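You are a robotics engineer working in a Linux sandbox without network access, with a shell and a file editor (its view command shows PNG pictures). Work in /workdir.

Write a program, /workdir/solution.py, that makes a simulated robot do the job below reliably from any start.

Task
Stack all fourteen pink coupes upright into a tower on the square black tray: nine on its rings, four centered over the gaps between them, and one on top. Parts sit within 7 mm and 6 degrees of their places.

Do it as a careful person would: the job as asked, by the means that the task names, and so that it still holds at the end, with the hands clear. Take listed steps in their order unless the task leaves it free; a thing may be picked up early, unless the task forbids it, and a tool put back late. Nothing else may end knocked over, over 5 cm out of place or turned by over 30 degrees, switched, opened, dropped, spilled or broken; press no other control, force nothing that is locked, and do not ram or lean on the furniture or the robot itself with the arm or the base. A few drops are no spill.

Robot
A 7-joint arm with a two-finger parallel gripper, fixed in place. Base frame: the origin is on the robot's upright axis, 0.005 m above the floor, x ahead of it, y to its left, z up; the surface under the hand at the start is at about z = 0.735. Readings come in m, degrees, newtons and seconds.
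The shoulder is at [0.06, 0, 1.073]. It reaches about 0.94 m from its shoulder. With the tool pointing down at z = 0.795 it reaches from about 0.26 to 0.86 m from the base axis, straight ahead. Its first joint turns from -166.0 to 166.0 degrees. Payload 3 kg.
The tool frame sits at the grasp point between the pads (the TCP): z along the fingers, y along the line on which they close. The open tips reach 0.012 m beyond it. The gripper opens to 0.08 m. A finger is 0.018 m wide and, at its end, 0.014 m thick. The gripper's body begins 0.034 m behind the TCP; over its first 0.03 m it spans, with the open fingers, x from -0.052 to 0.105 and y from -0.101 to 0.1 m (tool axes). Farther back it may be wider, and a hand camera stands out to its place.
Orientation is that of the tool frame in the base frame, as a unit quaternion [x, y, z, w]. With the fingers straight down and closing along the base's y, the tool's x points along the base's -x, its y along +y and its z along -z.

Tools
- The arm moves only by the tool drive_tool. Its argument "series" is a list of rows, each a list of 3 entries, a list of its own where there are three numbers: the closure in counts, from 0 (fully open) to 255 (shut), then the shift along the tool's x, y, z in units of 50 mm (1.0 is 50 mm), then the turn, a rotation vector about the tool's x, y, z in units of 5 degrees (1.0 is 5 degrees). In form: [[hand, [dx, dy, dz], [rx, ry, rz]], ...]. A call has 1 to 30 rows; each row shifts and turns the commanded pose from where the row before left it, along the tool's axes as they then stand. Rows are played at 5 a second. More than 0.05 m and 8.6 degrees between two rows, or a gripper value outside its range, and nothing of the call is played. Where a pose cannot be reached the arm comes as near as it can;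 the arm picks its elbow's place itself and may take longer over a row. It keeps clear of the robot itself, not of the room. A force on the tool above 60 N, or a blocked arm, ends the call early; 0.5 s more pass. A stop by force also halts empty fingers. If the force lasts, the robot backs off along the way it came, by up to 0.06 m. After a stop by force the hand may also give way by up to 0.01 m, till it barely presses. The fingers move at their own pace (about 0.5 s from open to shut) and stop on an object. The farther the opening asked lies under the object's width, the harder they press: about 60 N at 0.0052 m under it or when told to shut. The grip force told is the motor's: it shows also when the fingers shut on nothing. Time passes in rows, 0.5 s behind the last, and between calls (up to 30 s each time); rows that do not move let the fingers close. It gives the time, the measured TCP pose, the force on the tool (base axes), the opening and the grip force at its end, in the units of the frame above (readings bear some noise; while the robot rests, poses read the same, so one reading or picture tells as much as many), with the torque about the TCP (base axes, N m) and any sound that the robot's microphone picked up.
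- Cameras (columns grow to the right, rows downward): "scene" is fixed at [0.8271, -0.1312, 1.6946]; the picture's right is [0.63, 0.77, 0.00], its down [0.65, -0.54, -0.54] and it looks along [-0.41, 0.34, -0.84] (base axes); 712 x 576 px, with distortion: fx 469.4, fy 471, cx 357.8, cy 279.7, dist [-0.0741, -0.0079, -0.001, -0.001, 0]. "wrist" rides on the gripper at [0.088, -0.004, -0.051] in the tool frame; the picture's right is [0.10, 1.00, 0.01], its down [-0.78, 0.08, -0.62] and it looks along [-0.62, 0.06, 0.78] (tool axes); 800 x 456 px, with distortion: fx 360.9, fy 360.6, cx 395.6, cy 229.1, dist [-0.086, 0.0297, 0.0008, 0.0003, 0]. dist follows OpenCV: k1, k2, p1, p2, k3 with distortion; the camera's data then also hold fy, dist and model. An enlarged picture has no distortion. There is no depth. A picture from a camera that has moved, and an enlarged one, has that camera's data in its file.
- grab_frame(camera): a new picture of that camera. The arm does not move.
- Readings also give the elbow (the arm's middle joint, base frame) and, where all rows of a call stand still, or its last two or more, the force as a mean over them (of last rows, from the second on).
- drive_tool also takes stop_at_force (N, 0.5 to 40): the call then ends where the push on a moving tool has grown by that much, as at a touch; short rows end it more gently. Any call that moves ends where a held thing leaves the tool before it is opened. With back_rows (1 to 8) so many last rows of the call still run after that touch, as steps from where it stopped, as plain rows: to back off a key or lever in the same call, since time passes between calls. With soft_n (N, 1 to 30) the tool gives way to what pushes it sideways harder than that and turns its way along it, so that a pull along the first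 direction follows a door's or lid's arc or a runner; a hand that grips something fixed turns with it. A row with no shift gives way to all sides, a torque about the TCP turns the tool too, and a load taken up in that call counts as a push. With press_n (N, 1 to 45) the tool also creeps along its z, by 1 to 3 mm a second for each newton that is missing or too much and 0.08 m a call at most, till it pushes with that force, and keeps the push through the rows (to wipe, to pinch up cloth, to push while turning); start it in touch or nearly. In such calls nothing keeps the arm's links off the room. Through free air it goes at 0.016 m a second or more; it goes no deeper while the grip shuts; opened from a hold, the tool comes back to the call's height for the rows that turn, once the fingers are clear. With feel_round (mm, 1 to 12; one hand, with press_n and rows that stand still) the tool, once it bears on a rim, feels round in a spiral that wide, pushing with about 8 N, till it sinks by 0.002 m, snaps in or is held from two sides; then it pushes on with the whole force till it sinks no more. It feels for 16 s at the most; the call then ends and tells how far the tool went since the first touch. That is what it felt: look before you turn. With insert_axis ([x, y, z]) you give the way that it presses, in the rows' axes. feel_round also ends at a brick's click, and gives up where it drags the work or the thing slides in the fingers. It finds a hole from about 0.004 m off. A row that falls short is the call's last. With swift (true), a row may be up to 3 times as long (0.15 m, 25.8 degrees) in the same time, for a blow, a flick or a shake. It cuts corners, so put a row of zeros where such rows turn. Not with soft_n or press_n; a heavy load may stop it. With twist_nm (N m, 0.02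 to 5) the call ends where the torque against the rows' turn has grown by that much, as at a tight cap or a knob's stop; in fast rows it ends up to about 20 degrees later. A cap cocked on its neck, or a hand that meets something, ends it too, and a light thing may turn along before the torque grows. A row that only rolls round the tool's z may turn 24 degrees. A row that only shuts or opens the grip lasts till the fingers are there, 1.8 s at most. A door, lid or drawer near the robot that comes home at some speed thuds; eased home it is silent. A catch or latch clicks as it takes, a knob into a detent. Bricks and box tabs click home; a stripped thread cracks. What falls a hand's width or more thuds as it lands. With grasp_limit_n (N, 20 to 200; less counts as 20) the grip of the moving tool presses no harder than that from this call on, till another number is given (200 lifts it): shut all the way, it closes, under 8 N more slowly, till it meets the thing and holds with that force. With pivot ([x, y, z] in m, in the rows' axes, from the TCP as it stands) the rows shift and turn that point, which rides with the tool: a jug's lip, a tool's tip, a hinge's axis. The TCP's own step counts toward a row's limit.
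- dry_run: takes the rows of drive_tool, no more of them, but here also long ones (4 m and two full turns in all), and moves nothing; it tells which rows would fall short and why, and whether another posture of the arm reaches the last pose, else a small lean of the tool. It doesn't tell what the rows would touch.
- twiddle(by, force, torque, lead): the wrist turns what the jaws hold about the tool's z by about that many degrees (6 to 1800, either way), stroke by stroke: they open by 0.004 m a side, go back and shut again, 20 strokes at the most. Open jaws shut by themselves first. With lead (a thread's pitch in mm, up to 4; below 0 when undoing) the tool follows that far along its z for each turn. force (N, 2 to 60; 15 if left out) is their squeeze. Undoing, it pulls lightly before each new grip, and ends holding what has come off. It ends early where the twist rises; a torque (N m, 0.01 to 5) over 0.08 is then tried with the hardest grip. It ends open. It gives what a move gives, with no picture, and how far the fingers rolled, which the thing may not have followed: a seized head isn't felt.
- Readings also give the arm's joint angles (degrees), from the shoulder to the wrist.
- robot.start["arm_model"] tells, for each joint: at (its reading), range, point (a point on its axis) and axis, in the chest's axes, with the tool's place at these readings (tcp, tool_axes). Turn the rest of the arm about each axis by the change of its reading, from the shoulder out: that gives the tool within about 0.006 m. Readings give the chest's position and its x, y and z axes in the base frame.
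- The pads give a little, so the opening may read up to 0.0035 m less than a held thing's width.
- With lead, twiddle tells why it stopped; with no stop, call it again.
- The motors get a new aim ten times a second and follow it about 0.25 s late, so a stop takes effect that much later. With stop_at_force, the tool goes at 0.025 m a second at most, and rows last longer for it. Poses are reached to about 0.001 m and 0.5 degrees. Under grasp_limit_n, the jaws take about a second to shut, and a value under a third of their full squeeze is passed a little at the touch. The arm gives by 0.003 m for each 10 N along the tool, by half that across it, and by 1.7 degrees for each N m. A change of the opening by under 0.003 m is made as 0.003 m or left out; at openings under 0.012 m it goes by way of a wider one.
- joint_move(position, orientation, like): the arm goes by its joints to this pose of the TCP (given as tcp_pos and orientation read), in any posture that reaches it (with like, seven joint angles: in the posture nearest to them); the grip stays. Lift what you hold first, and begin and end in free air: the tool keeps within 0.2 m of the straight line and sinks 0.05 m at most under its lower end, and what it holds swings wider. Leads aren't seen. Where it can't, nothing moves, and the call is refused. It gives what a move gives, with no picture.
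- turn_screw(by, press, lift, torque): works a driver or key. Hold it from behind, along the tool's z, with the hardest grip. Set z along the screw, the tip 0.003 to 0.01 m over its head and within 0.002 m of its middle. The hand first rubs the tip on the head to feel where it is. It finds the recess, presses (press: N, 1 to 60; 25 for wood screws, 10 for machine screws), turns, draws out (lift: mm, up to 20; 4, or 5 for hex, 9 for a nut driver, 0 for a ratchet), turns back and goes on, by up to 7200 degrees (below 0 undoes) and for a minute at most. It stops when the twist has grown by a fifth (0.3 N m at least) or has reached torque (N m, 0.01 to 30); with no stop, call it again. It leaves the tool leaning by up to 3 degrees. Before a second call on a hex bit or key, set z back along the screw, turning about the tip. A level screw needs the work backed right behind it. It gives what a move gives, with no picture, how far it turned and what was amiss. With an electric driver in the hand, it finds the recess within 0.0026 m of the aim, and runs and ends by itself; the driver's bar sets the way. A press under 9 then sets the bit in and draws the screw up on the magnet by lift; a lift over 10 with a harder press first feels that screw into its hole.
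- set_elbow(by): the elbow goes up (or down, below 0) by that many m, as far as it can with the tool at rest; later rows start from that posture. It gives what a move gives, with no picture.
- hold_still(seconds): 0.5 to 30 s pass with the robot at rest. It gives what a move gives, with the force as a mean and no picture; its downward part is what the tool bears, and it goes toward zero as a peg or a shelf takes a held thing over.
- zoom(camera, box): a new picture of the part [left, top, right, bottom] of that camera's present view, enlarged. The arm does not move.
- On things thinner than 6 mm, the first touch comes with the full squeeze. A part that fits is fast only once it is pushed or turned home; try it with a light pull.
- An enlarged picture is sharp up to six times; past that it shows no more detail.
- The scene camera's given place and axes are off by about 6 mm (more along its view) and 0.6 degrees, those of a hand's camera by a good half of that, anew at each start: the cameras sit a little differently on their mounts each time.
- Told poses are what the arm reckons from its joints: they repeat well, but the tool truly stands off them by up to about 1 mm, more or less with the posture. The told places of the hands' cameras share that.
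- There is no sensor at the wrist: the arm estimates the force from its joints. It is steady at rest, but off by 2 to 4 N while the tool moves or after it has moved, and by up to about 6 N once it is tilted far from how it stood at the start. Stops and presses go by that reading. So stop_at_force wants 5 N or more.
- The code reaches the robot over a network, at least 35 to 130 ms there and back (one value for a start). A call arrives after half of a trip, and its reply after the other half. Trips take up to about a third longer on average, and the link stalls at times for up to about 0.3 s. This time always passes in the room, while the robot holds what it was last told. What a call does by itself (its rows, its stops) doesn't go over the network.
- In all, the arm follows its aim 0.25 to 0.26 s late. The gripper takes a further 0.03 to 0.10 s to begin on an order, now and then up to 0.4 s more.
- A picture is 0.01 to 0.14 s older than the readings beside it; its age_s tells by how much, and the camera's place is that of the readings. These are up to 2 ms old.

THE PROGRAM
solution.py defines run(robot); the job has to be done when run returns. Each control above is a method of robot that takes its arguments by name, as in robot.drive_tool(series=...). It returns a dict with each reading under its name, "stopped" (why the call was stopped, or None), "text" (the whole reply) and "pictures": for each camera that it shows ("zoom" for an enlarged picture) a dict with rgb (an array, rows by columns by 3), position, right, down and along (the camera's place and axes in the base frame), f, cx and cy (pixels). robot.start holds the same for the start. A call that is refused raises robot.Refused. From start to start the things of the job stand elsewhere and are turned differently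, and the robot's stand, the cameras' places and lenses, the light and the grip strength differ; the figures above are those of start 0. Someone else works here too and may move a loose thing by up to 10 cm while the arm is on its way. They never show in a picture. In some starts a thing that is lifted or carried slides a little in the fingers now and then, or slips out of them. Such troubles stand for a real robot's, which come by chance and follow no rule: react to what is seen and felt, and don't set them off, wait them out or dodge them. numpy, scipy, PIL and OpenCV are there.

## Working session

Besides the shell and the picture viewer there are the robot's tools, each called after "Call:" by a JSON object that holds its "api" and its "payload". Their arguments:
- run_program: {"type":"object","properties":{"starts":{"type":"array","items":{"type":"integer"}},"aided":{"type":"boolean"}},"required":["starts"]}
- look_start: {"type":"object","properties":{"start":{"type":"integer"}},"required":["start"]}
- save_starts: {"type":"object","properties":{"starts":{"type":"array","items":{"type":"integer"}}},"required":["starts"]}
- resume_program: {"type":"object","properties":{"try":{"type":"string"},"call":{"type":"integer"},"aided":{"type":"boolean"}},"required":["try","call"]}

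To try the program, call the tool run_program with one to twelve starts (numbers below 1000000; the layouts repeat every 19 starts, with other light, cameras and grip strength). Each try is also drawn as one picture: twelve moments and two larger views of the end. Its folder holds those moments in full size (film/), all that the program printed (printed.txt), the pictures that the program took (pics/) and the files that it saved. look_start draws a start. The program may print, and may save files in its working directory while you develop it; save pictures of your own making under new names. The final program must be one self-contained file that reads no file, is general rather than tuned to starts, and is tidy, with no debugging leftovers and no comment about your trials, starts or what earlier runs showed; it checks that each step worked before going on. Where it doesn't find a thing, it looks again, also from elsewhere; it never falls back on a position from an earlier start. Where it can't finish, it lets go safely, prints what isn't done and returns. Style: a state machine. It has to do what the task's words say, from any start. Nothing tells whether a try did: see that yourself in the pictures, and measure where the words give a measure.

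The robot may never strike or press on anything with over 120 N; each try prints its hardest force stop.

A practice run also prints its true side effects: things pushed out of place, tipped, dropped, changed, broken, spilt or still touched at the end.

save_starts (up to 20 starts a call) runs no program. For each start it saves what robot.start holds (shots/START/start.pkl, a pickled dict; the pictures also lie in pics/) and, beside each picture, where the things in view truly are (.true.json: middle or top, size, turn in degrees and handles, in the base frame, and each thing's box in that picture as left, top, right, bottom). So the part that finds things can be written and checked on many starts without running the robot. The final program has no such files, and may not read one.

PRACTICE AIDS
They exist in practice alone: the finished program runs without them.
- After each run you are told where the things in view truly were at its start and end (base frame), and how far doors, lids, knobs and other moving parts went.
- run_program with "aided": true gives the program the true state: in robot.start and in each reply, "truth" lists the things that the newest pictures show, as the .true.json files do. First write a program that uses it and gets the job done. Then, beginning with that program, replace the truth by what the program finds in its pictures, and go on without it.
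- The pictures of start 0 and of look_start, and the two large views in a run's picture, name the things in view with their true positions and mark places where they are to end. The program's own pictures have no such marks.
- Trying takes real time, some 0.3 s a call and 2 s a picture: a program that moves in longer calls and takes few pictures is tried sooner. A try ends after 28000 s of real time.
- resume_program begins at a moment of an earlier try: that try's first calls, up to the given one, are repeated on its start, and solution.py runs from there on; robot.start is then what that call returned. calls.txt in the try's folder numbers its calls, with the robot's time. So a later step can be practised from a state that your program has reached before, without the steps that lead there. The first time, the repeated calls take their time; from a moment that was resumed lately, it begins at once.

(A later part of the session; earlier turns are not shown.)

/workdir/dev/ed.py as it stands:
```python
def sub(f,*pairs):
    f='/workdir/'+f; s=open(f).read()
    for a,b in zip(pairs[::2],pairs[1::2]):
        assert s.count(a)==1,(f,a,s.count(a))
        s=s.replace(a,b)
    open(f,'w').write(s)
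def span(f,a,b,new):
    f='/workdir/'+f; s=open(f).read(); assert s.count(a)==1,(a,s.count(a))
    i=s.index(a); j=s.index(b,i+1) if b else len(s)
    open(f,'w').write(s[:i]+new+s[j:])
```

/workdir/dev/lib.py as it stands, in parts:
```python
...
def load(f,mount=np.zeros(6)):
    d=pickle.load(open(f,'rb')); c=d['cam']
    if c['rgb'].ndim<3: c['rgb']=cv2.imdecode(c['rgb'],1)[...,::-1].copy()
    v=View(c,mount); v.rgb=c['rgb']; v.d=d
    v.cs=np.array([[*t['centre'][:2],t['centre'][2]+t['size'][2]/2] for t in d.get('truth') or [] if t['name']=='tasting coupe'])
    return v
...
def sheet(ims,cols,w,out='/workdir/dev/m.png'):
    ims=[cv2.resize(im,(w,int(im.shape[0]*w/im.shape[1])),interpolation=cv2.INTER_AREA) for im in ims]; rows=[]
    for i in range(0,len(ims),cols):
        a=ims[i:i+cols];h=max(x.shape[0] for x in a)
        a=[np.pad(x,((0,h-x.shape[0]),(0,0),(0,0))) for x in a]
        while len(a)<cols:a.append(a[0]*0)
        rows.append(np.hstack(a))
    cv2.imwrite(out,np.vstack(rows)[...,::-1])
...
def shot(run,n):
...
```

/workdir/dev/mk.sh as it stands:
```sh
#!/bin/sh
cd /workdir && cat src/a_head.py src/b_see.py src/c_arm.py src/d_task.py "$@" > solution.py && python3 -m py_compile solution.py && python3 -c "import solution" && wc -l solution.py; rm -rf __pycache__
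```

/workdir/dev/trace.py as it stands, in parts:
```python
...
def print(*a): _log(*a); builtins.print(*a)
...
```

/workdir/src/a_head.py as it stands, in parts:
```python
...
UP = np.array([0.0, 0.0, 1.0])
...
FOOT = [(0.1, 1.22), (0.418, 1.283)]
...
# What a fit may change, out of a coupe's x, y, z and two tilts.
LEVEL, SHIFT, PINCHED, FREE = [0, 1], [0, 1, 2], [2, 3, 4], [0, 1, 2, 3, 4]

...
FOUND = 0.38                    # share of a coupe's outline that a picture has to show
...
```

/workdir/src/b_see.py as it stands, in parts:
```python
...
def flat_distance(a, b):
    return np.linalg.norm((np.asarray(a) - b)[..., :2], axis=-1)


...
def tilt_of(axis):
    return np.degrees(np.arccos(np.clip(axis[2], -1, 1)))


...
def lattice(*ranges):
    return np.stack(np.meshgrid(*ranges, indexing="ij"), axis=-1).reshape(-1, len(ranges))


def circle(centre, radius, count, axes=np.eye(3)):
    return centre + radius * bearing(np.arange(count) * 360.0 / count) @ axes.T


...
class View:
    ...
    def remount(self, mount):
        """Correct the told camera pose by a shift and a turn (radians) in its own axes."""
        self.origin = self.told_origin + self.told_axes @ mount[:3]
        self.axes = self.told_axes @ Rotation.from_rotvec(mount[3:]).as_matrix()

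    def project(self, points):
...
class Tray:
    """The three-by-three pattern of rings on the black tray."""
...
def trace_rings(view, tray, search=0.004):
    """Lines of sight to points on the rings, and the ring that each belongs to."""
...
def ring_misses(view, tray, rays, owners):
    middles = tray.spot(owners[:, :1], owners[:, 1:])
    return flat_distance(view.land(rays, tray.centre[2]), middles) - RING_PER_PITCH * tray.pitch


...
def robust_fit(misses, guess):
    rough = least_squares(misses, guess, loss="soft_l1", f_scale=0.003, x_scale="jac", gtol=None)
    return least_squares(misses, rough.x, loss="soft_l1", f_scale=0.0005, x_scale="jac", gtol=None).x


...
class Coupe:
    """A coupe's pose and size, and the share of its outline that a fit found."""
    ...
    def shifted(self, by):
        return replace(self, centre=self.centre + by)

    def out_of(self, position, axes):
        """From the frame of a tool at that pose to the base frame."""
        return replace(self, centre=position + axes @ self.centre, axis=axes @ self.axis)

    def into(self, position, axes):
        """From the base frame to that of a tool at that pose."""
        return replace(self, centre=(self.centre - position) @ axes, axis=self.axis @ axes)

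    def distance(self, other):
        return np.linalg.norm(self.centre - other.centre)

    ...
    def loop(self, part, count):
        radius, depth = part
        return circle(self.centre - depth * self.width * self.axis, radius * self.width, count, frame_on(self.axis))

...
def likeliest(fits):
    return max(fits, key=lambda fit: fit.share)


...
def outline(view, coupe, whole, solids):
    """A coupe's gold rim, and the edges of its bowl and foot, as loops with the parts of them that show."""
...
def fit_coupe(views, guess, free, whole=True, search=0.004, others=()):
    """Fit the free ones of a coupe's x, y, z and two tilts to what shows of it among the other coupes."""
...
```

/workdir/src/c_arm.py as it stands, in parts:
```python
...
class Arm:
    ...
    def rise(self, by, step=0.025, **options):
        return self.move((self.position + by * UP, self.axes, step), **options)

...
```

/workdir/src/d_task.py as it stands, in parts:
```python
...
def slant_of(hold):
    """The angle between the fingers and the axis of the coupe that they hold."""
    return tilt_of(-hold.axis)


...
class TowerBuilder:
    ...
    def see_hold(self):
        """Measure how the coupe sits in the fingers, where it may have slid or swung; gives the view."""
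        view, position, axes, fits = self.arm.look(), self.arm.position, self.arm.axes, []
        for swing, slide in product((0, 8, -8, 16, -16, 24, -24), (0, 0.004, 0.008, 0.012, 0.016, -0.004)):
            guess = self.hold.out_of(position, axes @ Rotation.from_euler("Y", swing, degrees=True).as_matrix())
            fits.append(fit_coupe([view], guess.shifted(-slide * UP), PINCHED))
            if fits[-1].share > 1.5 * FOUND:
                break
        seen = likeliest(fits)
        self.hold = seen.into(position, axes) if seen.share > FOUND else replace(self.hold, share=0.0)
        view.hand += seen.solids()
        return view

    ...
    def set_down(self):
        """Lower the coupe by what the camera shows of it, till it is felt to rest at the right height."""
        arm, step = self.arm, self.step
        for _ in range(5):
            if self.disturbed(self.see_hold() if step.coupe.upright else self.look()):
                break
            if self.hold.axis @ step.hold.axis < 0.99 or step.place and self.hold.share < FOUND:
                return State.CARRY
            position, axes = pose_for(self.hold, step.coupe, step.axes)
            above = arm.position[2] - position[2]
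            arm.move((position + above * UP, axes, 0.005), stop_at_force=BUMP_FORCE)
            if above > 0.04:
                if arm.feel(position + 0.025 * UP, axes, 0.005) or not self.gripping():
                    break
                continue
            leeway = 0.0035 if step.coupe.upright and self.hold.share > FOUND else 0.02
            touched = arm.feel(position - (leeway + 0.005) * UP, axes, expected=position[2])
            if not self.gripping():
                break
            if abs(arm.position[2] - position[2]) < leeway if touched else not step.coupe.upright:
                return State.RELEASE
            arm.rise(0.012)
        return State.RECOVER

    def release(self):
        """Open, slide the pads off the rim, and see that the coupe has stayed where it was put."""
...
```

View /workdir/dev/m.png

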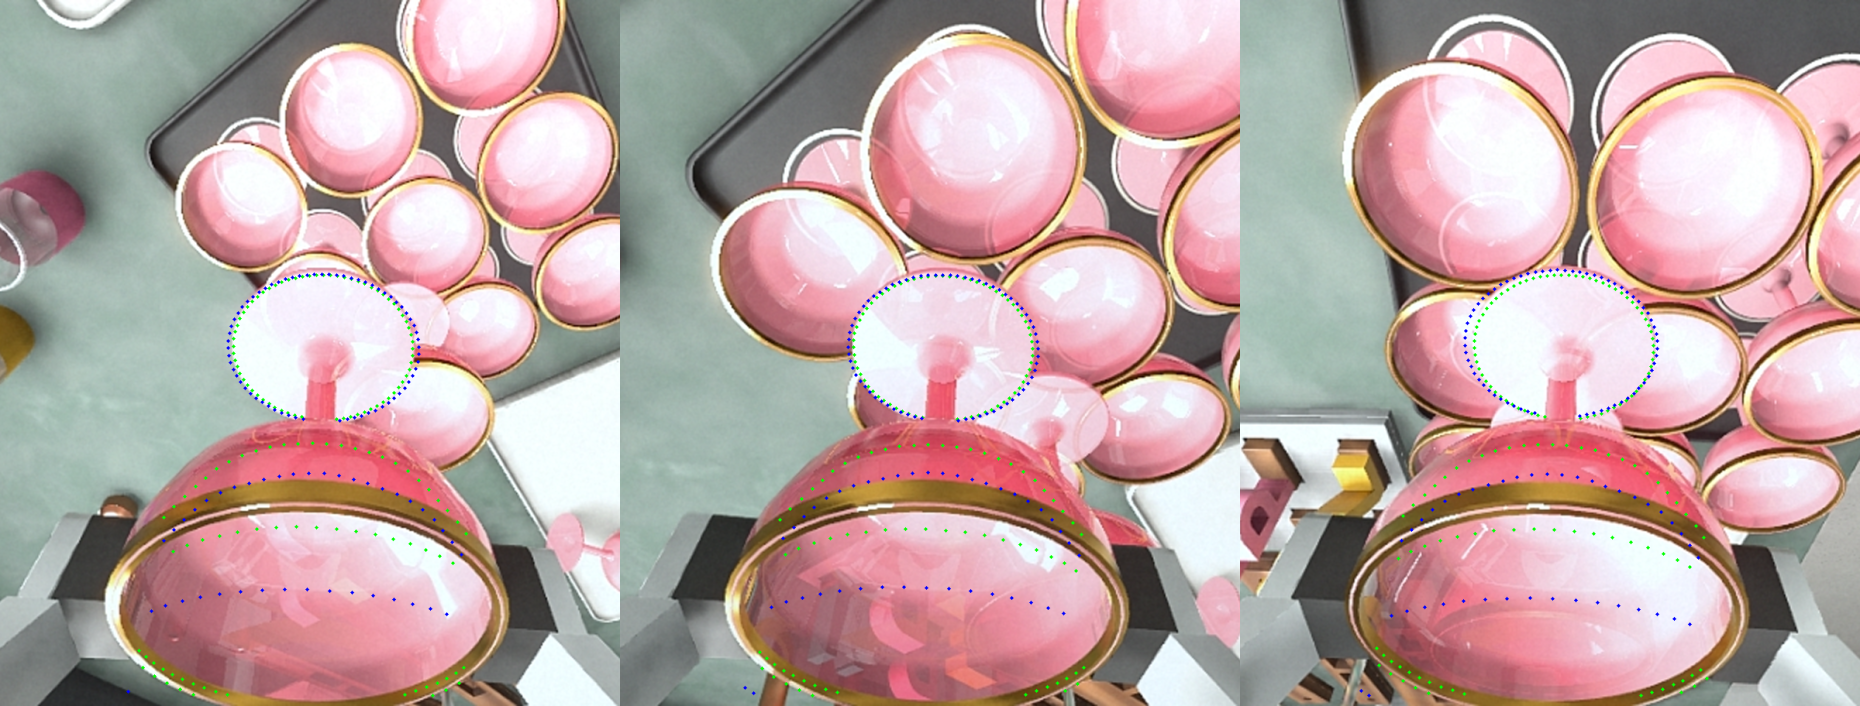

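```bash
cd /workdir/dev; export OMP_NUM_THREADS=1 OPENBLAS_NUM_THREADS=1; cat >> lib.py <<'EOF'
import functools
shots=functools.cache(shots)
EOF
cat > t23.py <<'EOF'
from lib import *
def old(v,hold,p,R):
    fits=[]
    for swing, slide in product((0, 8, -8, 16, -16, 24, -24), (0, 0.004, 0.008, 0.012, 0.016, -0.004)):
        guess = hold.out_of(p, R @ Rotation.from_euler("Y", swing, degrees=True).as_matrix())
        fits.append(fit_coupe([v], guess.shifted(-slide * UP), [2,3,4]))
        if fits[-1].share > 1.5 * FOUND: break
    return likeliest(fits)
def new(v,hold,p,R):
    fits=[]
    for swing in (0, 8, -8, 16, -16, 24, -24):
        guess = hold.out_of(p, R @ Rotation.from_euler("Y", swing, degrees=True).as_matrix())
        for side,slide in product((0,.005,-.005),(0, 0.004, 0.008, 0.012, 0.016, -0.004)):
            fits.append(fit_coupe([v], guess.shifted(R@[side,0,slide]), FREE))
        if likeliest(fits).share > 1.5 * FOUND: break
    return fit_coupe([v],likeliest(fits),FREE,search=.002),fits[0]
out=[]
for run in sys.argv[1:]:
    run=int(run)
    for n in shots(run,'set_down'):
        v=shot(run,n); v.hand=v.hand[:2]; p,R=v.d['p'],v.d['R']
        if not v.target.upright: continue
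        tr=min([t for t in v.d['truth'] if t['name']=='tasting coupe'],key=lambda t:np.linalg.norm(t['centre']-p+.035*UP))
        row=[run,n,slant_of(v.hold)]
        for f in (old(v,v.hold,p,R),*new(v,v.hold,p,R)):
            e=((f.centre+f.foot)/2-tr['centre'])@R*1000; row+=[*e,tilt_of(f.axis)-tr['tilt'],f.share,*f.into(p,R).centre*1000]
        out.append(row)
np.save('/tmp/h%s.npy'%sys.argv[1],out)
EOF
time (python3 t23.py 60 54 57 43 & python3 t23.py 56 58 59 44; wait); cat > t24.py <<'EOF'
import numpy as np
np.set_printoptions(precision=2,suppress=True,linewidth=200)
A=np.vstack([np.load('/tmp/h60.npy'),np.load('/tmp/h56.npy')]); print(len(A))
for k,name in enumerate(('old','new','first')):
    B=A[:,3+8*k:11+8*k].copy(); print(name,'mean',B.mean(0))
    for r in set(A[:,0]): B[A[:,0]==r,:3]-=np.median(B[A[:,0]==r,:3],axis=0)
    print('  std',B.std(0),'max',np.abs(B).max(0)[:4],'share pct',np.percentile(B[:,4],[0,5,50]))
for r in A[(np.abs(A[:,11:15]).max(1)>2.2)|(np.abs(A[:,3:7]).max(1)>2.2)][:30]: print(r[:3].round(),r[3:8].round(1),r[11:19].round(1))
EOF
python3 t24.py
```

```text
243
old mean [-0.86 -0.1  -0.17 -0.18  0.75 -0.28  0.   -5.48]
  std [0.74 0.34 1.43 1.34 0.08 0.85 0.02 1.58] max [2.73 1.11 6.84 6.62] share pct [0.56 0.61 0.76]
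new mean [ 0.77 -0.12 -1.52  0.09  0.83  1.67 -0.06 -6.9 ]
  std [0.74 0.35 1.36 1.33 0.07 1.57 0.34 1.59] max [ 3.44  1.24 11.8   6.81] share pct [0.59 0.7  0.84]
first mean [ 0.74 -0.12 -1.54  0.03  0.83  1.59 -0.06 -6.92]
  std [0.71 0.36 1.3  1.48 0.07 1.47 0.38 1.54] max [2.79 1.54 8.03 6.89] share pct [0.55 0.67 0.84]
[ 60. 361.   0.] [-3.4 -0.1 -0.7  2.1  0.6] [ 0.  -0.4 -1.6 -0.2  0.8  5.9 -0.5 -6.6]
[ 60. 364.   3.] [-1.8  0.2 -6.5  0.4  0.7] [-0.3  0.5 -0.8  0.7  0.8  6.   0.3 -6.2]
[ 60. 369.   6.] [-2.1  0.2 -6.6 -6.   0.7] [ -2.2   0.2  -6.6  -6.    0.7  -0.4   0.  -12.1]
[ 60. 374.   6.] [-2.   0.3 -7.  -5.8  0.6] [-0.6  0.6 -1.   1.   0.8  5.8  0.3 -6.2]
[ 60. 379.   7.] [-1.9 -0.1 -7.2 -5.6  0.6] [-1.   0.1 -0.9  0.8  0.8  5.5  0.1 -6.2]
[ 60. 401.   7.] [-1.2  0.4 -6.9 -6.6  0.7] [ -0.9   0.2  -7.4  -6.8   0.6   0.1  -0.3 -12.7]
[ 60. 404.   7.] [-2.2 -0.7 -7.  -6.5  0.6] [ -3.3  -1.1  -5.9  -6.8   0.6  -1.6  -0.4 -10.7]
[ 60. 409.   7.] [-2.1 -0.4 -6.6 -5.5  0.7] [ -1.8  -0.4  -7.1  -5.3   0.7  -0.    0.3 -12.2]
[ 60. 414.   7.] [-2.1  0.2 -7.1 -6.6  0.6] [ -2.9   0.2  -6.1  -6.8   0.6  -1.3   0.  -11.2]
[ 60. 419.   7.] [-2.  -0.1 -6.8 -5.5  0.7] [ -2.4  -0.1  -6.4  -5.3   0.6  -0.8  -0.1 -11.6]
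[ 60. 440.   7.] [-1.3  0.5 -7.  -6.4  0.6] [  0.8   0.6  -9.7  -5.5   0.7   2.4  -0.3 -15.2]
[ 60. 443.   7.] [-2.8  0.1 -0.7 -4.   0.6] [  2.9  -1.1 -12.9  -4.2   0.7   5.4   0.2 -18.3]
[ 60. 471.  49.] [-1.8  0.1 -0.2 -0.7  0.7] [ 0.6 -0.3 -2.5  2.6  0.8 -0.1 -0.7 -7.6]
[ 60. 558.  41.] [ 0.3  0.4 -0.6 -0.6  0.6] [ 1.1  0.  -3.4  1.5  0.7 -1.7 -0.9 -8. ]
[ 60. 641.  40.] [-0.1 -0.2 -0.7 -0.3  0.7] [ 0.8 -0.4 -2.2  3.1  0.8 -0.2 -0.3 -6.8]
[ 60. 645.  39.] [-0.2  0.1 -0.7  0.3  0.6] [ 0.6 -0.3 -3.6  1.1  0.7 -2.3 -1.  -8. ]
[ 54. 175.   0.] [-2.4 -0.2  0.6  0.2  0.8] [-0.7 -0.1 -0.4  0.2  0.9  1.7  0.1 -5.4]
[ 54. 353.  49.] [ 1.6 -0.2 -1.3  0.3  0.8] [ 1.6 -0.3 -1.5  2.8  0.8 -1.8 -0.1 -3.9]
[ 54. 423.   0.] [-2.4  0.5  0.7 -0.1  0.6] [-0.4  0.5 -0.4 -0.3  0.8  1.9 -0.1 -7.5]
[ 54. 426.   1.] [-2.3 -0.  -0.1 -0.7  0.7] [-0.6  0.4 -1.  -0.6  0.8  1.5  0.3 -7.1]
[57. 45.  0.] [-0.1 -0.2  0.2 -0.7  0.8] [ 1.9  0.1 -2.2  0.3  0.8  2.6  0.4 -7.9]
[57. 88. 40.] [ 1.6  0.1 -1.3 -0.6  0.6] [ 2.6  0.2 -3.4  0.7  0.8 -0.7  0.7 -5.5]
[57. 91. 40.] [ 1.7 -0.4 -0.9 -0.4  0.6] [ 2.4 -0.2 -2.3 -0.4  0.7 -0.7 -0.3 -5.1]
[ 57. 105.   0.] [ 1.2  0.3 -1.3 -0.1  0.9] [ 2.8  0.6 -2.9  0.5  0.9  1.9  0.6 -7.9]
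[ 57. 108.   1.] [ 0.7  0.5 -0.9 -0.8  0.8] [ 2.2  0.8 -2.7 -0.2  0.8  1.9  0.7 -7.8]
[ 57. 125.   1.] [-0.4  0.6  1.1  0.3  0.7] [ 2.6  0.6 -2.6  0.9  0.9  3.9  0.5 -8. ]
[ 57. 163.   0.] [-0.2 -0.4  1.4  0.8  0.7] [ 2.6  0.1 -1.8  0.9  0.8  3.6  0.6 -8. ]
[ 57. 180.   0.] [-0.2 -0.2 -0.1 -0.6  0.7] [  2.7  -0.1  -3.2  -0.    0.8   3.7   0.4 -10.3]
[ 57. 197.   0.] [ 0.8  0.6 -1.6  0.4  0.9] [ 1.9  0.5 -2.7  0.7  0.9  1.4 -0.  -7.5]
[ 57. 200.   1.] [ 0.6  0.  -1.5 -0.9  0.9] [ 1.7  0.2 -2.7 -0.6  0.9  1.4  0.2 -7.6]
real	0m41.507s
user	1m13.350s
sys	0m1.239s
```

```bash
cd /workdir/dev; export OMP_NUM_THREADS=1 OPENBLAS_NUM_THREADS=1; cat > t25.py <<'EOF'
from lib import *
A=np.vstack([np.load('/tmp/h60.npy'),np.load('/tmp/h56.npy')])
for r in sorted(set(A[:,0].astype(int).tolist())):
    B=A[(A[:,0]==r)&(A[:,2]<3)]; v=shot(r,int(B[0,1])); tr=[t for t in v.d['truth'] if t['name']=='square drip tray'][0]; cs=[t for t in v.d['truth'] if t['name']=='tasting coupe']
    e=shot(r,shots(r,'survey')[-4]); z=[t['centre'][2] for t in e.d['truth'] if t['name']=='tasting coupe']
    print(r,'W est %.2f tray/3.8 %.2f  H/1.296 %.2f'%(v.table.width*1000,tr['size'][0]/3.8*1000,(max(z)-min(z))/2/1.296*1000),cs[0]['size'],'old err',np.median(B[:,3:6],0),'new err',np.median(B[:,11:14],0),'new hold',np.median(B[:,16:19],0),'sd',B[:,16:19].std(0))
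EOF
python3 t25.py; grep TRUE ../runs/020_start60/log.txt | grep "0.7[34]., 0.7"
```

```text
43 W est 59.52 tray/3.8 59.47  H/1.296 59.80 [0.06, 0.06, 0.077] old err [-1.14  0.01  0.1 ] new err [ 0.34  0.01 -0.56] new hold [ 1.36 -0.08 -6.1 ] sd [0.85 0.16 0.5 ]
44 W est 59.30 tray/3.8 59.21  H/1.296 59.41 [0.059, 0.059, 0.077] old err [-1.24 -0.39  0.17] new err [ 0.41 -0.48 -0.8 ] new hold [ 1.54 -0.21 -6.53] sd [0.38 0.17 0.48]
54 W est 55.65 tray/3.8 55.79  H/1.296 55.56 [0.056, 0.056, 0.072] old err [-1.32 -0.37 -0.08] new err [-0.13 -0.29 -0.67] new hold [ 1.25  0.12 -6.4 ] sd [0.38 0.22 0.47]
56 W est 53.52 tray/3.8 53.42  H/1.296 53.63 [0.054, 0.054, 0.069] old err [-1.16 -0.54  0.62] new err [ 1.57 -0.38 -2.3 ] new hold [ 3.53  0.18 -7.92] sd [0.56 0.17 0.59]
57 W est 54.12 tray/3.8 54.21  H/1.296 54.01 [0.054, 0.054, 0.07] old err [-0.31  0.05  0.37] new err [ 1.9   0.33 -2.16] new hold [ 3.13  0.41 -7.87] sd [1.02 0.19 0.75]
58 W est 60.13 tray/3.8 60.26  H/1.296 60.19 [0.06, 0.06, 0.078] old err [-0.35 -0.06 -0.12] new err [ 1.88 -0.35 -2.64] new hold [ 2.88 -0.37 -7.41] sd [0.89 0.22 0.65]
59 W est 57.52 tray/3.8 57.63  H/1.296 57.48 [0.058, 0.058, 0.075] old err [-0.49  0.17  0.32] new err [ 0.43 -0.06 -0.15] new hold [ 0.76 -0.27 -5.83] sd [0.64 0.25 0.45]
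60 W est 60.81 tray/3.8 60.79  H/1.296 60.96 [0.061, 0.061, 0.079] old err [-1.13  0.32  0.16] new err [ 0.23  0.29 -0.95] new hold [ 1.48 -0.02 -6.24] sd [1.11 0.19 0.5 ]
  TRUE tasting coupe [0.046, 0.738, 0.78] 0
```

```bash
cd /workdir/dev; export OMP_NUM_THREADS=1 OPENBLAS_NUM_THREADS=1; sed -n 140,268p ../src/b_see.py; cat > t26.py <<'EOF'
from lib import *
for r in (43,44,54,56,57,58,59,60):
    vs=[shot(r,n) for n in shots(r,'calibrate')][-7:]; e=shot(r,shots(r,'survey')[0]); tray=e.table.tray; m=e.d['mount']
    for v in vs: v.remount(m); v.f0=v.focal.copy()
    traces=[trace_rings(v,tray) for v in vs]
    def misses(x,w=.05):
        for v in vs: v.remount(x[:6]); v.focal=v.f0*(1+x[10])
        t=Tray(np.r_[x[6:8],tray.centre[2]],x[8],x[9])
        return np.concatenate([ring_misses(v,t,*tr) for v,tr in zip(vs,traces)]+[w*x[:6]]*25)
    g=np.r_[m,tray.centre[:2],tray.yaw,tray.pitch,0]; x=robust_fit(misses,g)
    T=[t for t in vs[0].d['truth'] if t['name']=='square drip tray'][0]
    print(r,m*1000,'->',x[:6]*1000,'f %.2f%%'%(x[10]*100),'rms %.2f %.2f'%(np.median(abs(misses(g)))*1000,np.median(abs(misses(x)))*1000),'tray err',(tray.centre-T['centre'])*1000,(x[6:8]-T['centre'][:2])*1000)
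EOF
python3 t26.py
```

```text
            pixels = np.clip(self.project(solid), -3000, 3000).round().astype(np.int32)
            if self.contains(pixels).any():
                cv2.fillConvexPoly(mask, cv2.convexHull(pixels), 1)
        return mask

    def shows(self, points, solids):
        """Which points of a thing are in the picture, and behind neither the hand nor a nearer solid."""
        distance = np.linalg.norm(points.mean(axis=0) - self.origin)
        nearer = [solid for solid in solids if np.linalg.norm(solid.mean(axis=0) - self.origin) < distance]
        pixels = self.project(points)
        return self.contains(pixels, 6) & (sample(self.hidden(nearer), pixels) == 0)


def sample(image, pixels):
    """An image's values at an array of pixels of any shape."""
    flat = np.clip(pixels, -1, 9999).astype(np.float32).reshape(-1, 2)
    sheet = np.pad(flat, ((0, -len(flat) % 1024), (0, 0))).reshape(-1, 1024, 2)
    values = cv2.remap(image, sheet, None, cv2.INTER_LINEAR, borderMode=cv2.BORDER_REPLICATE)
    return values.reshape(-1, *image.shape[2:])[:len(flat)].reshape(pixels.shape[:-1] + image.shape[2:])


class Plan:
    """A view redrawn as if seen from above, on a level square round a point."""

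    def __init__(self, view, centre, reach, cell):
        steps = np.arange(-reach, reach, cell)
        x, y = np.meshgrid(steps, steps, indexing="ij")
        self.cell = cell
        self.points = centre + np.stack([x, y, np.zeros_like(x)], axis=-1)
        self.pixels = view.project(self.points)
        self.seen = view.contains(self.pixels).astype(np.float32)

    def draw(self, image):
        return sample(image, self.pixels)

    def lines(self, image, width, full):
        """Strength (0 to 1) of thin lines that stand out in a colour map."""
        size = 2 * int(width / self.cell) + 1
        disc = cv2.getStructuringElement(cv2.MORPH_ELLIPSE, (size, size))
        ridge = cv2.morphologyEx(self.draw(image), cv2.MORPH_TOPHAT, disc)
        return np.minimum(ridge / full, 1) * self.seen

    def round_mean(self, layer, inner, outer):
        """Mean of a layer over an annulus round every cell."""
        count = int(outer / self.cell) + 2
        distance = np.hypot(*np.mgrid[-count:count + 1, -count:count + 1]) * self.cell
        kernel = np.clip(np.minimum(distance - inner, outer - distance) / self.cell + 1, 0, 1)
        return cv2.filter2D(layer, -1, (kernel / kernel.sum()).astype(np.float32),
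                            borderType=cv2.BORDER_CONSTANT)

    def peaks(self, score, spacing, least):
        """Cells of the local maxima, the best first."""
        tops = (score == maximum_filter(score, 2 * int(spacing / self.cell) + 1)) & (score > least)
        return np.argwhere(tops)[np.argsort(-score[tops])]


def trace(view, image, loop, width, search, least):
    """Look across the picture of a loop of points for a thin line in a colour map.

    Gives the line's pixels, the directions looked in, and where it was found."""
    pixels = view.project(loop)
    along = np.roll(pixels, -1, axis=0) - np.roll(pixels, 1, axis=0)
    across = unit(along[:, ::-1] * [1, -1] + 1e-9)
    scale = view.scale(loop.mean(axis=0))
    step = max(width * scale, 2.2) / 8
    span = int(search * scale / step) + 2
    offsets = np.arange(-span - 10, span + 11) * step
    profile = sample(image, pixels[:, None] + offsets[:, None] * across[:, None])
    profile = gaussian_filter1d(profile, 2.5, axis=1)
    middle = profile[:, 10:-10]
    ridge = middle - np.maximum(profile[:, :-20], profile[:, 20:])
    crest = (middle >= profile[:, 9:-11]) & (middle > profile[:, 11:-9])
    nearness = 1 - 0.5 * np.linspace(-1, 1, 2 * span + 1) ** 2
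    best = np.argmax(np.where(crest, ridge, 0) * nearness, axis=1)
    rows = np.arange(len(loop))
    before, top, after = (profile[rows, best + k] for k in (9, 10, 11))
    fine = np.clip(0.5 * (after - before) / np.maximum(2 * top - before - after, 1e-6), -1, 1)
    found = pixels + (offsets[best + 10] + fine * step)[:, None] * across
    return found, across, crest[rows, best] & (ridge[rows, best] > least) & view.contains(found, 4)


@dataclass
class Tray:
    """The three-by-three pattern of rings on the black tray."""
    centre: np.ndarray
    yaw: float
    pitch: float

    def spot(self, i, j):
        return self.centre + self.pitch * (i * bearing(self.yaw) + j * bearing(self.yaw + 90))

    def facing(self, yaw):
        """The same pattern, numbered from the side nearest to yaw."""
        return Tray(self.centre, yaw + (self.yaw - yaw + 45) % 90 - 45, self.pitch)


def find_tray(view, centre, reach, pitches=np.arange(0.048, 0.074, 0.001)):
    """The ring pattern on the level plane round a point, or None."""
    plan = Plan(view, centre, reach, 0.002)
    lines = plan.lines(view.light, 0.006, 0.35)
    yaws = np.arange(0.0, 90.0, 1.5)
    pattern = np.array([[Tray(np.zeros(3), yaw, 1.0).spot(*ring)[:2] for ring in RINGS] for yaw in yaws])
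    best, tray = 0.25, None
    for pitch in pitches:
        radius = RING_PER_PITCH * pitch
        score = plan.round_mean(lines, radius, radius) - plan.round_mean(lines, 0, 0.7 * radius)
        for cell in plan.peaks(score, 0.02, 0.1)[:12]:
            middles = cell + pattern * pitch / plan.cell
            rings = middles[:, :, None] + pattern[:, None] * pitch / plan.cell
            fits = sample(score, rings.reshape(-1, 9, 2)[..., ::-1]).mean(axis=1)
            if fits.max() > best:
                best, k = fits.max(), fits.argmax()
                middle = plan.points[0, 0] + np.r_[middles.reshape(-1, 2)[k], 0] * plan.cell
                tray = Tray(middle, yaws[k // 9], pitch)
    return tray


def trace_rings(view, tray, search=0.004):
    """Lines of sight to points on the rings, and the ring that each belongs to."""
    pixels, owners = [], []
    for ring in RINGS:
        loop = circle(tray.spot(*ring), RING_PER_PITCH * tray.pitch, 36)
        found, _, good = trace(view, view.light, loop, 0.0018, search, 0.2)
        pixels += list(found[good])
        owners += [ring] * good.sum()
    if not pixels:
        return np.zeros((0, 3)), np.zeros((0, 2))
    return view.rays(np.array(pixels)), np.array(owners, float)

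43 [-1.01  0.79  1.87 -1.36  1.45 -4.77] -> [-1.    0.79  1.87 -1.37  1.44 -4.8 ] f 0.00% rms 0.09 0.09 tray err [-0.33  0.08 -2.  ] [-0.33  0.08]
44 [ 1.92 -1.36 -3.23  2.68  3.28  0.56] -> [ 1.92 -1.36 -3.23  2.67  3.28  0.57] f 0.00% rms 0.11 0.11 tray err [ 0.63 -0.81 -2.  ] [ 0.63 -0.81]
54 [  1.54   0.01   3.4  -10.36   0.54   3.42] -> [  1.54   0.     3.4  -10.37   0.53   3.38] f 0.00% rms 0.12 0.12 tray err [ 0.85 -0.34 -1.  ] [ 0.85 -0.34]
56 [ 4.23  0.95  8.79  3.49 -0.17 -1.96] -> [ 4.23  0.95  8.79  3.49 -0.17 -1.95] f 0.00% rms 0.10 0.10 tray err [ 0.82 -0.14 -1.7 ] [ 0.82 -0.14]
57 [ 0.3   3.74  3.71 -1.99 -6.63 -3.77] -> [ 0.3   3.74  3.71 -1.99 -6.63 -3.77] f 0.00% rms 0.12 0.12 tray err [-0.7   0.08 -1.2 ] [-0.7   0.08]
58 [ 0.24 -2.83 -5.    0.58  3.07 -4.83] -> [ 0.24 -2.83 -5.    0.58  3.07 -4.84] f 0.00% rms 0.14 0.14 tray err [ 0.92  0.24 -1.3 ] [0.92 0.24]
59 [-2.08 -0.68  5.98 -4.26 -2.06  3.29] -> [-2.09 -0.68  5.97 -4.26 -2.04  3.3 ] f 0.00% rms 0.16 0.16 tray err [-0.31 -0.66 -1.6 ] [-0.31 -0.66]
60 [-2.61 -0.67  0.22 -0.37 -4.52  5.15] -> [-2.61 -0.67  0.22 -0.37 -4.52  5.15] f 0.00% rms 0.09 0.09 tray err [ 0.45  0.53 -1.6 ] [0.45 0.53]
```

```bash
cd /workdir/dev; export OMP_NUM_THREADS=1 OPENBLAS_NUM_THREADS=1; sed -i 's/; v.focal=v.f0\*(1+x\[10\])//; s/ring_misses(v,t,\*tr)/ring_misses(v,t,tr[0]*[1,1,1+x[10]],tr[1])/' t26.py; python3 t26.py; cat > t22.py <<'EOF'
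from lib import *
ims=[]
for run,k in ((56,2),(58,3),(59,2)):
    n=shots(run,'set_down')[k+4]
    v=shot(run,n); v.hand=v.hand[:2]; p,R=v.d['p'],v.d['R']; W=v.table.width
    im=cv2.resize(v.rgb,None,fx=2,fy=2,interpolation=cv2.INTER_CUBIC); g=Coupe(-.005*UP,-UP,W)
    for fr,col in ((PINCHED,(0,255,0)),(FREE,(0,0,255))):
        f=fit_coupe([v],g.out_of(p,R),fr); h=f.into(p,R); print('   ',h.centre*1000,np.degrees(h.axis[:2]),f.share)
        for loop,shown,*_ in outline(v,f,True,[]):
            for q in v.project(loop[shown]): cv2.circle(im,(int(2*q[0]+1),int(2*q[1]+1)),2,col,-1)
    ims.append(im[250:,450:1150])
sheet(ims,3,620)
EOF
python3 t22.py
```

```text
43 [-1.01  0.79  1.87 -1.36  1.45 -4.77] -> [-1.    0.73  1.75 -1.53  1.46 -4.84] f 0.18% rms 0.09 0.09 tray err [-0.33  0.08 -2.  ] [-0.33  0.08]
44 [ 1.92 -1.36 -3.23  2.68  3.28  0.56] -> [ 1.92 -1.34 -3.13  2.78  3.31  0.57] f -0.16% rms 0.11 0.11 tray err [ 0.63 -0.81 -2.  ] [ 0.63 -0.81]
54 [  1.54   0.01   3.4  -10.36   0.54   3.42] -> [  1.56  -0.05   3.34 -10.5    0.48   3.4 ] f 0.15% rms 0.12 0.12 tray err [ 0.85 -0.34 -1.  ] [ 0.85 -0.34]
56 [ 4.23  0.95  8.79  3.49 -0.17 -1.96] -> [ 4.13  0.98  8.57  3.47  0.08 -2.28] f 0.49% rms 0.10 0.09 tray err [ 0.82 -0.14 -1.7 ] [ 0.82 -0.16]
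57 [ 0.3   3.74  3.71 -1.99 -6.63 -3.77] -> [ 0.37  3.8   3.33 -1.73 -6.78 -3.43] f 0.80% rms 0.12 0.11 tray err [-0.7   0.08 -1.2 ] [-0.72  0.07]
58 [ 0.24 -2.83 -5.    0.58  3.07 -4.83] -> [ 0.25 -2.83 -4.91  0.64  3.02 -4.91] f -0.34% rms 0.14 0.14 tray err [ 0.92  0.24 -1.3 ] [0.92 0.24]
59 [-2.08 -0.68  5.98 -4.26 -2.06  3.29] -> [-2.09 -0.68  5.97 -4.26 -2.05  3.3 ] f 0.01% rms 0.16 0.16 tray err [-0.31 -0.66 -1.6 ] [-0.31 -0.66]
60 [-2.61 -0.67  0.22 -0.37 -4.52  5.15] -> [-2.59 -0.65  0.29 -0.31 -4.61  5.23] f -0.17% rms 0.09 0.09 tray err [ 0.45  0.53 -1.6 ] [0.45 0.53]
    [ 0.   -0.   -4.05] [-0.77  0.16] 0.6460176991150443
    [ 4.25  0.28 -7.79] [ 1.06 -0.02] 0.8288288288288288
    [ 0.    0.   -5.02] [-0.28  0.06] 0.7105263157894737
    [ 3.09 -0.24 -8.06] [ 0.96 -0.02] 0.8392857142857143
    [ 0.01 -0.   -4.28] [0.61 0.19] 0.75
    [ 1.17 -0.23 -4.88] [0.43 0.16] 0.8461538461538461
```

View /workdir/dev/m.png

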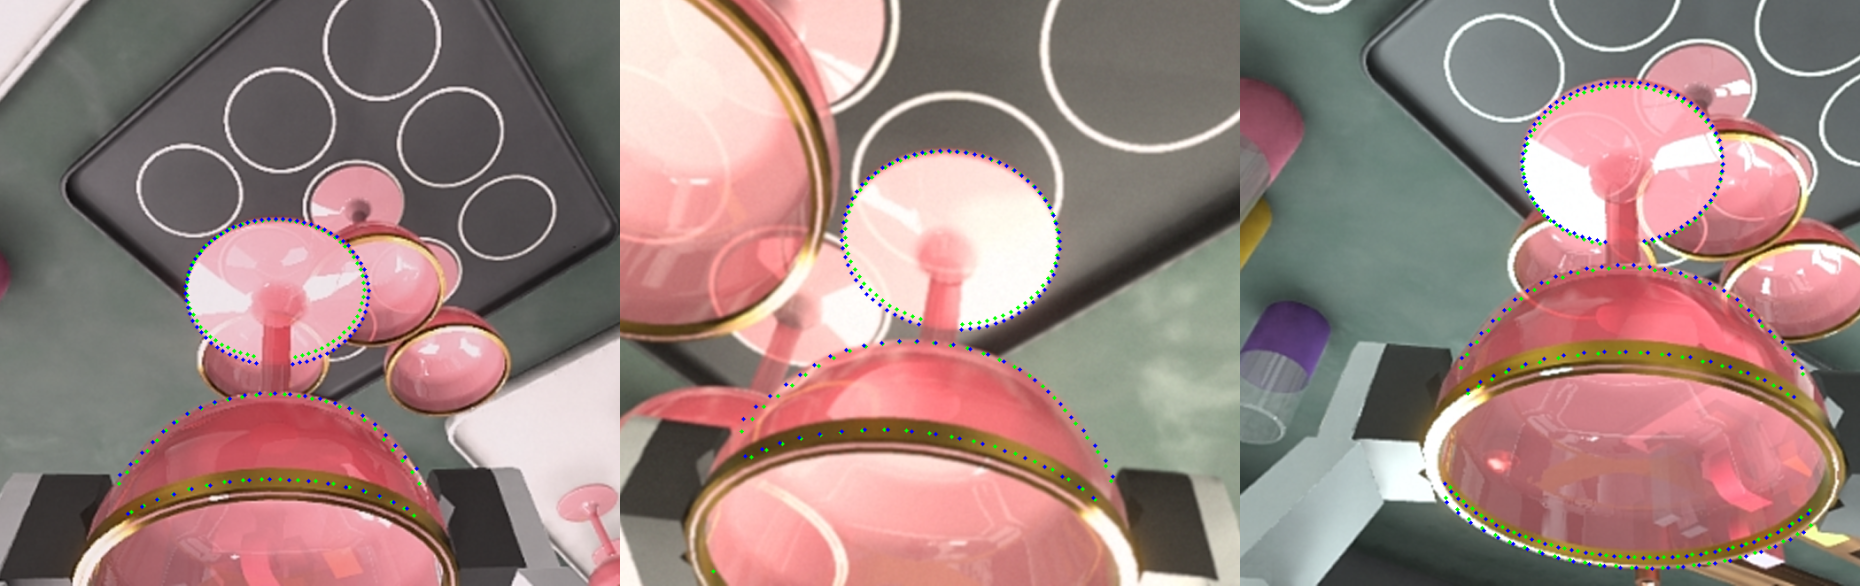

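```bash
cd /workdir/dev; export OMP_NUM_THREADS=1 OPENBLAS_NUM_THREADS=1; cat > t27.py <<'EOF'
from lib import *
import lib
opts=[[(0.418,1.283)],[(.425,1.283)],[(.43,1.283)],[(.42,1.268),(.42,1.296)],[(.425,1.268),(.425,1.296)],[(.42,1.255),(.42,1.296)],[(.425,1.255),(.425,1.29)]]
E={}
for run in (43,44,45,54,56,57,58,59,60,52,53,55):
    for n in shots(run,'set_down')[:14:2]:
        v=shot(run,n); v.hand=v.hand[:2]; p,R=v.d['p'],v.d['R']
        if not v.target.upright or slant_of(v.hold)>5: continue
        tr=min([t for t in v.d['truth'] if t['name']=='tasting coupe'],key=lambda t:np.linalg.norm(t['centre']-p+.035*UP))
        for k,o in enumerate(opts):
            lib.FOOT[1:]=o; f=fit_coupe([v],fit_coupe([v],v.hold.out_of(p,R),FREE),FREE,search=.002)
            e=((f.centre+f.foot)/2-tr['centre'])@R*1000; E.setdefault(k,{}).setdefault(run,[]).append([e@[.7,0,-.7],e@[.7,0,.7],f.share,np.degrees(f.into(p,R).axis[0]),f.into(p,R).centre[0]*1000])
for k,o in enumerate(opts):
    M=np.array([np.median(x,0) for x in E[k].values()]); print(o,M[:,0].round(1),'mean',M.mean(0),'sd',M.std(0))
EOF
python3 t27.py
```

```text
[(0.418, 1.283)] [1.  1.1 2.8 0.6 2.9 3.2 2.6 0.5 0.7 3.2 2.7 0.9] mean [ 1.85 -0.23  0.86  0.6   2.27] sd [1.07 0.34 0.03 0.27 0.96]
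[(0.425, 1.283)] [0.5 0.7 1.  0.2 0.8 0.9 0.7 0.3 0.2 1.6 0.4 0.5] mean [ 0.65 -0.26  0.86  0.44  1.31] sd [0.38 0.37 0.03 0.11 0.47]
[(0.43, 1.283)] [ 0.3  0.5 -0.6 -0.1  0.  -0.2 -0.7  0.3  0.1  0.1 -0.1  0.2] mean [-0.03 -0.25  0.85  0.32  0.72] sd [0.34 0.38 0.03 0.13 0.43]
[(0.42, 1.268), (0.42, 1.296)] [0.7 0.8 0.5 0.3 1.1 0.5 0.2 0.6 0.5 1.2 0.5 0.6] mean [ 0.62 -0.14  0.86  0.28  1.23] sd [0.28 0.38 0.03 0.1  0.4 ]
[(0.425, 1.268), (0.425, 1.296)] [ 0.5  0.7 -1.   0.  -0.4 -0.4 -1.3  0.4  0.4 -0.2 -0.3  0.3] mean [-0.1  -0.16  0.85  0.17  0.65] sd [0.58 0.38 0.04 0.2  0.56]
[(0.42, 1.255), (0.42, 1.296)] [ 0.9  1.1 -0.5  0.5  0.1 -0.  -0.7  0.7  0.8  0.2  0.   0.7] mean [0.3  0.   0.87 0.02 0.93] sd [0.54 0.39 0.02 0.19 0.54]
[(0.425, 1.255), (0.425, 1.29)] [ 0.6  1.  -1.4  0.2 -1.  -0.7 -1.9  0.5  0.7 -1.2 -0.6  0.4] mean [-0.29 -0.01  0.85 -0.07  0.44] sd [0.92 0.41 0.03 0.34 0.82]
```

```bash
cd /workdir/dev; export OMP_NUM_THREADS=1 OPENBLAS_NUM_THREADS=1; cat > e1.py <<'EOF'
from ed import *
sub('src/a_head.py',"(0.418, 1.283)","(0.428, 1.283)","LEVEL, SHIFT, PINCHED, FREE = [0, 1], [0, 1, 2], [2, 3, 4], [0, 1, 2, 3, 4]","LEVEL, SHIFT, FREE = [0, 1], [0, 1, 2], [0, 1, 2, 3, 4]")
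span('src/d_task.py',"        for swing, slide in product((0, 8,","        self.hold = seen.into",'''        for swing in (0, 8, -8, 16, -16, 24, -24):
            guess = self.hold.out_of(position, axes @ Rotation.from_euler("Y", swing, degrees=True).as_matrix())
            fits += [fit_coupe([view], guess.shifted(axes @ slide), FREE)
                     for slide in lattice((-0.006, 0, 0.006), [0], np.arange(-0.004, 0.017, 0.004))]
            if likeliest(fits).share > 2 * FOUND:
                break
        seen = fit_coupe([view], likeliest(fits), FREE, search=0.002)
''')
sub('src/d_task.py',"""            if self.hold.axis @ step.hold.axis < 0.99 or step.place and self.hold.share < FOUND:
""","""            slid = self.hold.axis @ step.hold.axis < 0.99 or flat_distance(self.hold.centre, step.hold.centre) > 0.003
            if slid or step.place and self.hold.share < FOUND:
""","0.0035 if step.coupe.upright and self.hold.share > FOUND else 0.02","0.0035 if step.place else 0.02",
"""            arm.rise(0.012)
""","""            arm.rise(0.012)
        else:
            self.hold = replace(self.hold, share=0.0)
""")
EOF
python3 e1.py; python3 - <<'EOF'
s=open('t23.py').read()
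s=s.replace("for side,slide in product((0,.005,-.005)","for side,slide in product((0,.006,-.006)").replace("likeliest(fits).share > 1.5 * FOUND","likeliest(fits).share > 2 * FOUND").replace("*new(v,v.hold,p,R)","*new(v,v.hold if slant_of(v.hold)>7.6 else Coupe(-.005*UP,-UP,v.hold.width),p,R)")
open('t23.py','w').write(s)
s=open('t24.py').read().replace("|(np.abs(A[:,3:7]).max(1)>2.2)","").replace(">2.2",">1.9")
open('t24.py','w').write(s)
EOF
(python3 t23.py 60 54 57 43 & python3 t23.py 56 58 59 44; wait); python3 t24.py; cat t17.py
```

```text
243
old mean [-0.92 -0.09  0.06 -0.12  0.79 -0.25  0.   -5.27]
  std [0.82 0.33 0.84 0.93 0.07 0.88 0.01 1.03] max [2.73 1.   7.11 6.34] share pct [0.58 0.64 0.81]
new mean [-0.07 -0.11 -0.49  0.15  0.84  0.88 -0.07 -5.86]
  std [0.79 0.35 0.82 0.72 0.06 1.69 0.35 1.  ] max [ 6.73  1.03 10.23  5.14] share pct [0.59 0.72 0.84]
first mean [-0.11 -0.1  -0.44  0.11  0.83  0.82 -0.04 -5.82]
  std [0.68 0.35 0.47 0.64 0.06 1.47 0.39 0.77] max [2.25 1.28 1.66 2.89] share pct [0.62 0.71 0.84]
[ 60. 468.  48.] [-2.4  0.4  0.2 -0.3  0.6] [-2.4 -0.1  0.1  0.7  0.7 -4.1 -1.2 -3.4]
[ 60. 471.  49.] [-2.   0.1  0.2 -0.1  0.6] [-0.1 -0.  -0.7  2.4  0.9 -0.8 -0.3 -5.7]
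[ 60. 558.  41.] [-0.1  0.5 -0.5 -0.1  0.8] [ 0.4 -0.  -2.3  0.9  0.7 -2.9 -1.1 -6.5]
[ 60. 641.  40.] [-0.6 -0.3 -0.7  0.3  0.8] [ 0.  -0.6 -1.5  2.   0.8 -1.6 -0.7 -5.6]
[ 54. 353.  49.] [ 1.2 -0.2 -1.2  0.8  0.8] [ 1.2 -0.2 -1.3  2.2  0.8 -2.4  0.1 -3.5]
[57. 88. 40.] [ 1.4 -0.2 -1.1 -0.3  0.8] [ 1.8  0.1 -2.   0.2  0.7 -1.8  0.6 -3.9]
[ 56. 299.   0.] [-2.  -0.4 -0.4 -0.8  0.8] [-2.5 -0.3  0.1 -0.6  0.8 -0.7  0.1 -4.7]
[ 56. 440.  40.] [-0.6  0.3  1.1  2.4  0.7] [ 0.3  0.2 -0.3  2.8  0.7 -1.2 -0.2 -4.3]
[ 56. 444.  37.] [-0.1 -1.   0.8 -1.4  0.8] [ 0.7 -0.9 -0.7 -2.5  0.8 -0.9  0.3 -4.7]
[ 58. 346.   0.] [-1.  -0.4  0.6  0.7  0.7] [  6.9  -0.3 -10.8   5.1   0.6  11.2  -0.2 -15.7]
[ 58. 415.   1.] [-0.2  0.2 -0.4 -0.5  0.7] [-1.9 -0.3  1.4 -0.4  0.7 -2.  -0.5 -3.6]
[ 58. 468.  40.] [0.6 0.4 1.  2.4 0.8] [ 1.3  0.1 -0.5  2.6  0.9 -1.9 -0.5 -4.8]
import os; os.environ['OMP_NUM_THREADS']=os.environ['OPENBLAS_NUM_THREADS']='1'
from lib import *
import lib, multiprocessing as mp
cv2.setNumThreads(1)
def groups(run):
    S=shots(run); V=set(shots(run,'survey')); G=[]; last=False
    for n in S:
        if n in V:
            if not last or len(G[-1])==21: G.append([])
            G[-1].append(n)
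        last=n in V
    return G
def one(a):
    run,g=a; vs=[shot(run,n) for n in g[:7]]; t=vs[0].table; T=truths(vs)
    if vs[0].hold: return None
    for c in t.coupes: c.share=.7
    old=list(t.coupes); F=[]; m=t.measure
    t.measure=lambda v,g:(F.append(m(v,g)),F[-1])[1]
    t0=time.process_time(); t.take_stock(vs,14); cpu=time.process_time()-t0
    def err(c): mid=(c.centre+c.foot)/2; k=min(T,key=lambda k:np.linalg.norm(k['centre']-mid)); return np.linalg.norm(k['centre']-mid),k
    msg=[]
    for c in t.coupes:
        e,k=err(c)
        if e>.004 and not t.buried(c) or not c.upright: msg.append('%s e%.0f t%.0f/%d s%.2f'%('old' if c in old else 'new',e*1000,tilt_of(c.axis),k['tilt'],c.share))
    for k in T:
        if all(np.linalg.norm(k['centre']-(c.centre+c.foot)/2)>.012 for c in t.coupes): msg.append('MISSED %s t%d best %.2f'%(k['centre'],k['tilt'],max([f.share for f in F if err(f)[1] is k and err(f)[0]<.006],default=0)))
    return os.path.basename(run),g[0],len(t.coupes),cpu,msg,[f.share for f in F if err(f)[0]<.005],[f.share for f in F if err(f)[0]>.015]
if __name__=='__main__':
    jobs=[(r,g) for p in sys.argv[1:] for r in sorted(glob.glob('/workdir/runs/'+p+'*')) for g in groups(r)[:9]]
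    A=[];B=[];C=[]
    with mp.Pool(os.cpu_count()) as P:
        for r in P.imap(one,jobs):
            if not r: continue
            if r[4] or r[2]!=14: print(*r[:3],'|'.join(r[4]))
            A+=r[5];B+=r[6];C.append(r[3])
    bins=np.arange(.2,1.01,.05); print(len(C),'cpu',np.percentile(C,[10,50,90,100])); print(bins); print('true ',np.histogram(A,bins)[0]); print('false',np.histogram(B,bins)[0])
```

```bash
cd /workdir/dev; export OMP_NUM_THREADS=1 OPENBLAS_NUM_THREADS=1; cat > t28.py <<'EOF'
from lib import *
out=[]
for run in sys.argv[1:]:
    run=int(run)
    for n in shots(run,'set_down'):
        v=shot(run,n); v.hand=v.hand[:2]; p,R=v.d['p'],v.d['R']
        if not v.target.upright: continue
        tr=min([t for t in v.d['truth'] if t['name']=='tasting coupe'],key=lambda t:np.linalg.norm(t['centre']-p+.035*UP))
        hold=v.hold if slant_of(v.hold)>7.6 else Coupe(-.005*UP,-UP,v.hold.width)
        for s in lattice((0,-.006,.006),[0],(0,.004,.008,.012,.016,-.004,-.008)):
            f=fit_coupe([v],hold.out_of(p,R).shifted(R@s),FREE); r=fit_coupe([v],f,[2],whole=False,search=.0015)
            out.append([run,n,np.linalg.norm((f.centre+f.foot)/2-tr['centre'])*1000,f.share,r.share,r.distance(f)*1000])
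np.save('/tmp/g%s.npy'%sys.argv[1],out)
EOF
(python3 t28.py 60 54 57 43 52 53 & python3 t28.py 56 58 59 44 55 45; wait); python3 - <<'EOF'
import numpy as np
np.set_printoptions(precision=2,suppress=True,linewidth=200)
A=np.vstack([np.load('/tmp/g60.npy'),np.load('/tmp/g56.npy')]); B=A[A[:,3]>.5]; b=np.arange(0,1.01,.05)
print(b); print(np.histogram(B[B[:,2]<2.5,4],b)[0]); print(np.histogram(B[B[:,2]>4.5,4],b)[0])
B=A[A[:,4]>.2]; print(np.histogram(B[B[:,2]<2.5,3],b)[0]); print(np.histogram(B[B[:,2]>4.5,3],b)[0])
EOF
```

```text
[0.   0.05 0.1  0.15 0.2  0.25 0.3  0.35 0.4  0.45 0.5  0.55 0.6  0.65 0.7  0.75 0.8  0.85 0.9  0.95 1.  ]
[192   0   0   3   1   6   2  11  20  95 592 295 161  27  13  19  92 126  84 801]
[115   0   0   0   0   1   0  11  24   8   9  31  39   4   3   3   0   2   1   1]
[  0   0   0   0   0   0   0   1   0  12   8  11  30  81 144 340 794 695 238   4]
[ 0  0  1  3 11 29 47 55 64 41 44 56 29 10  2  0  0  0  0  0]
```

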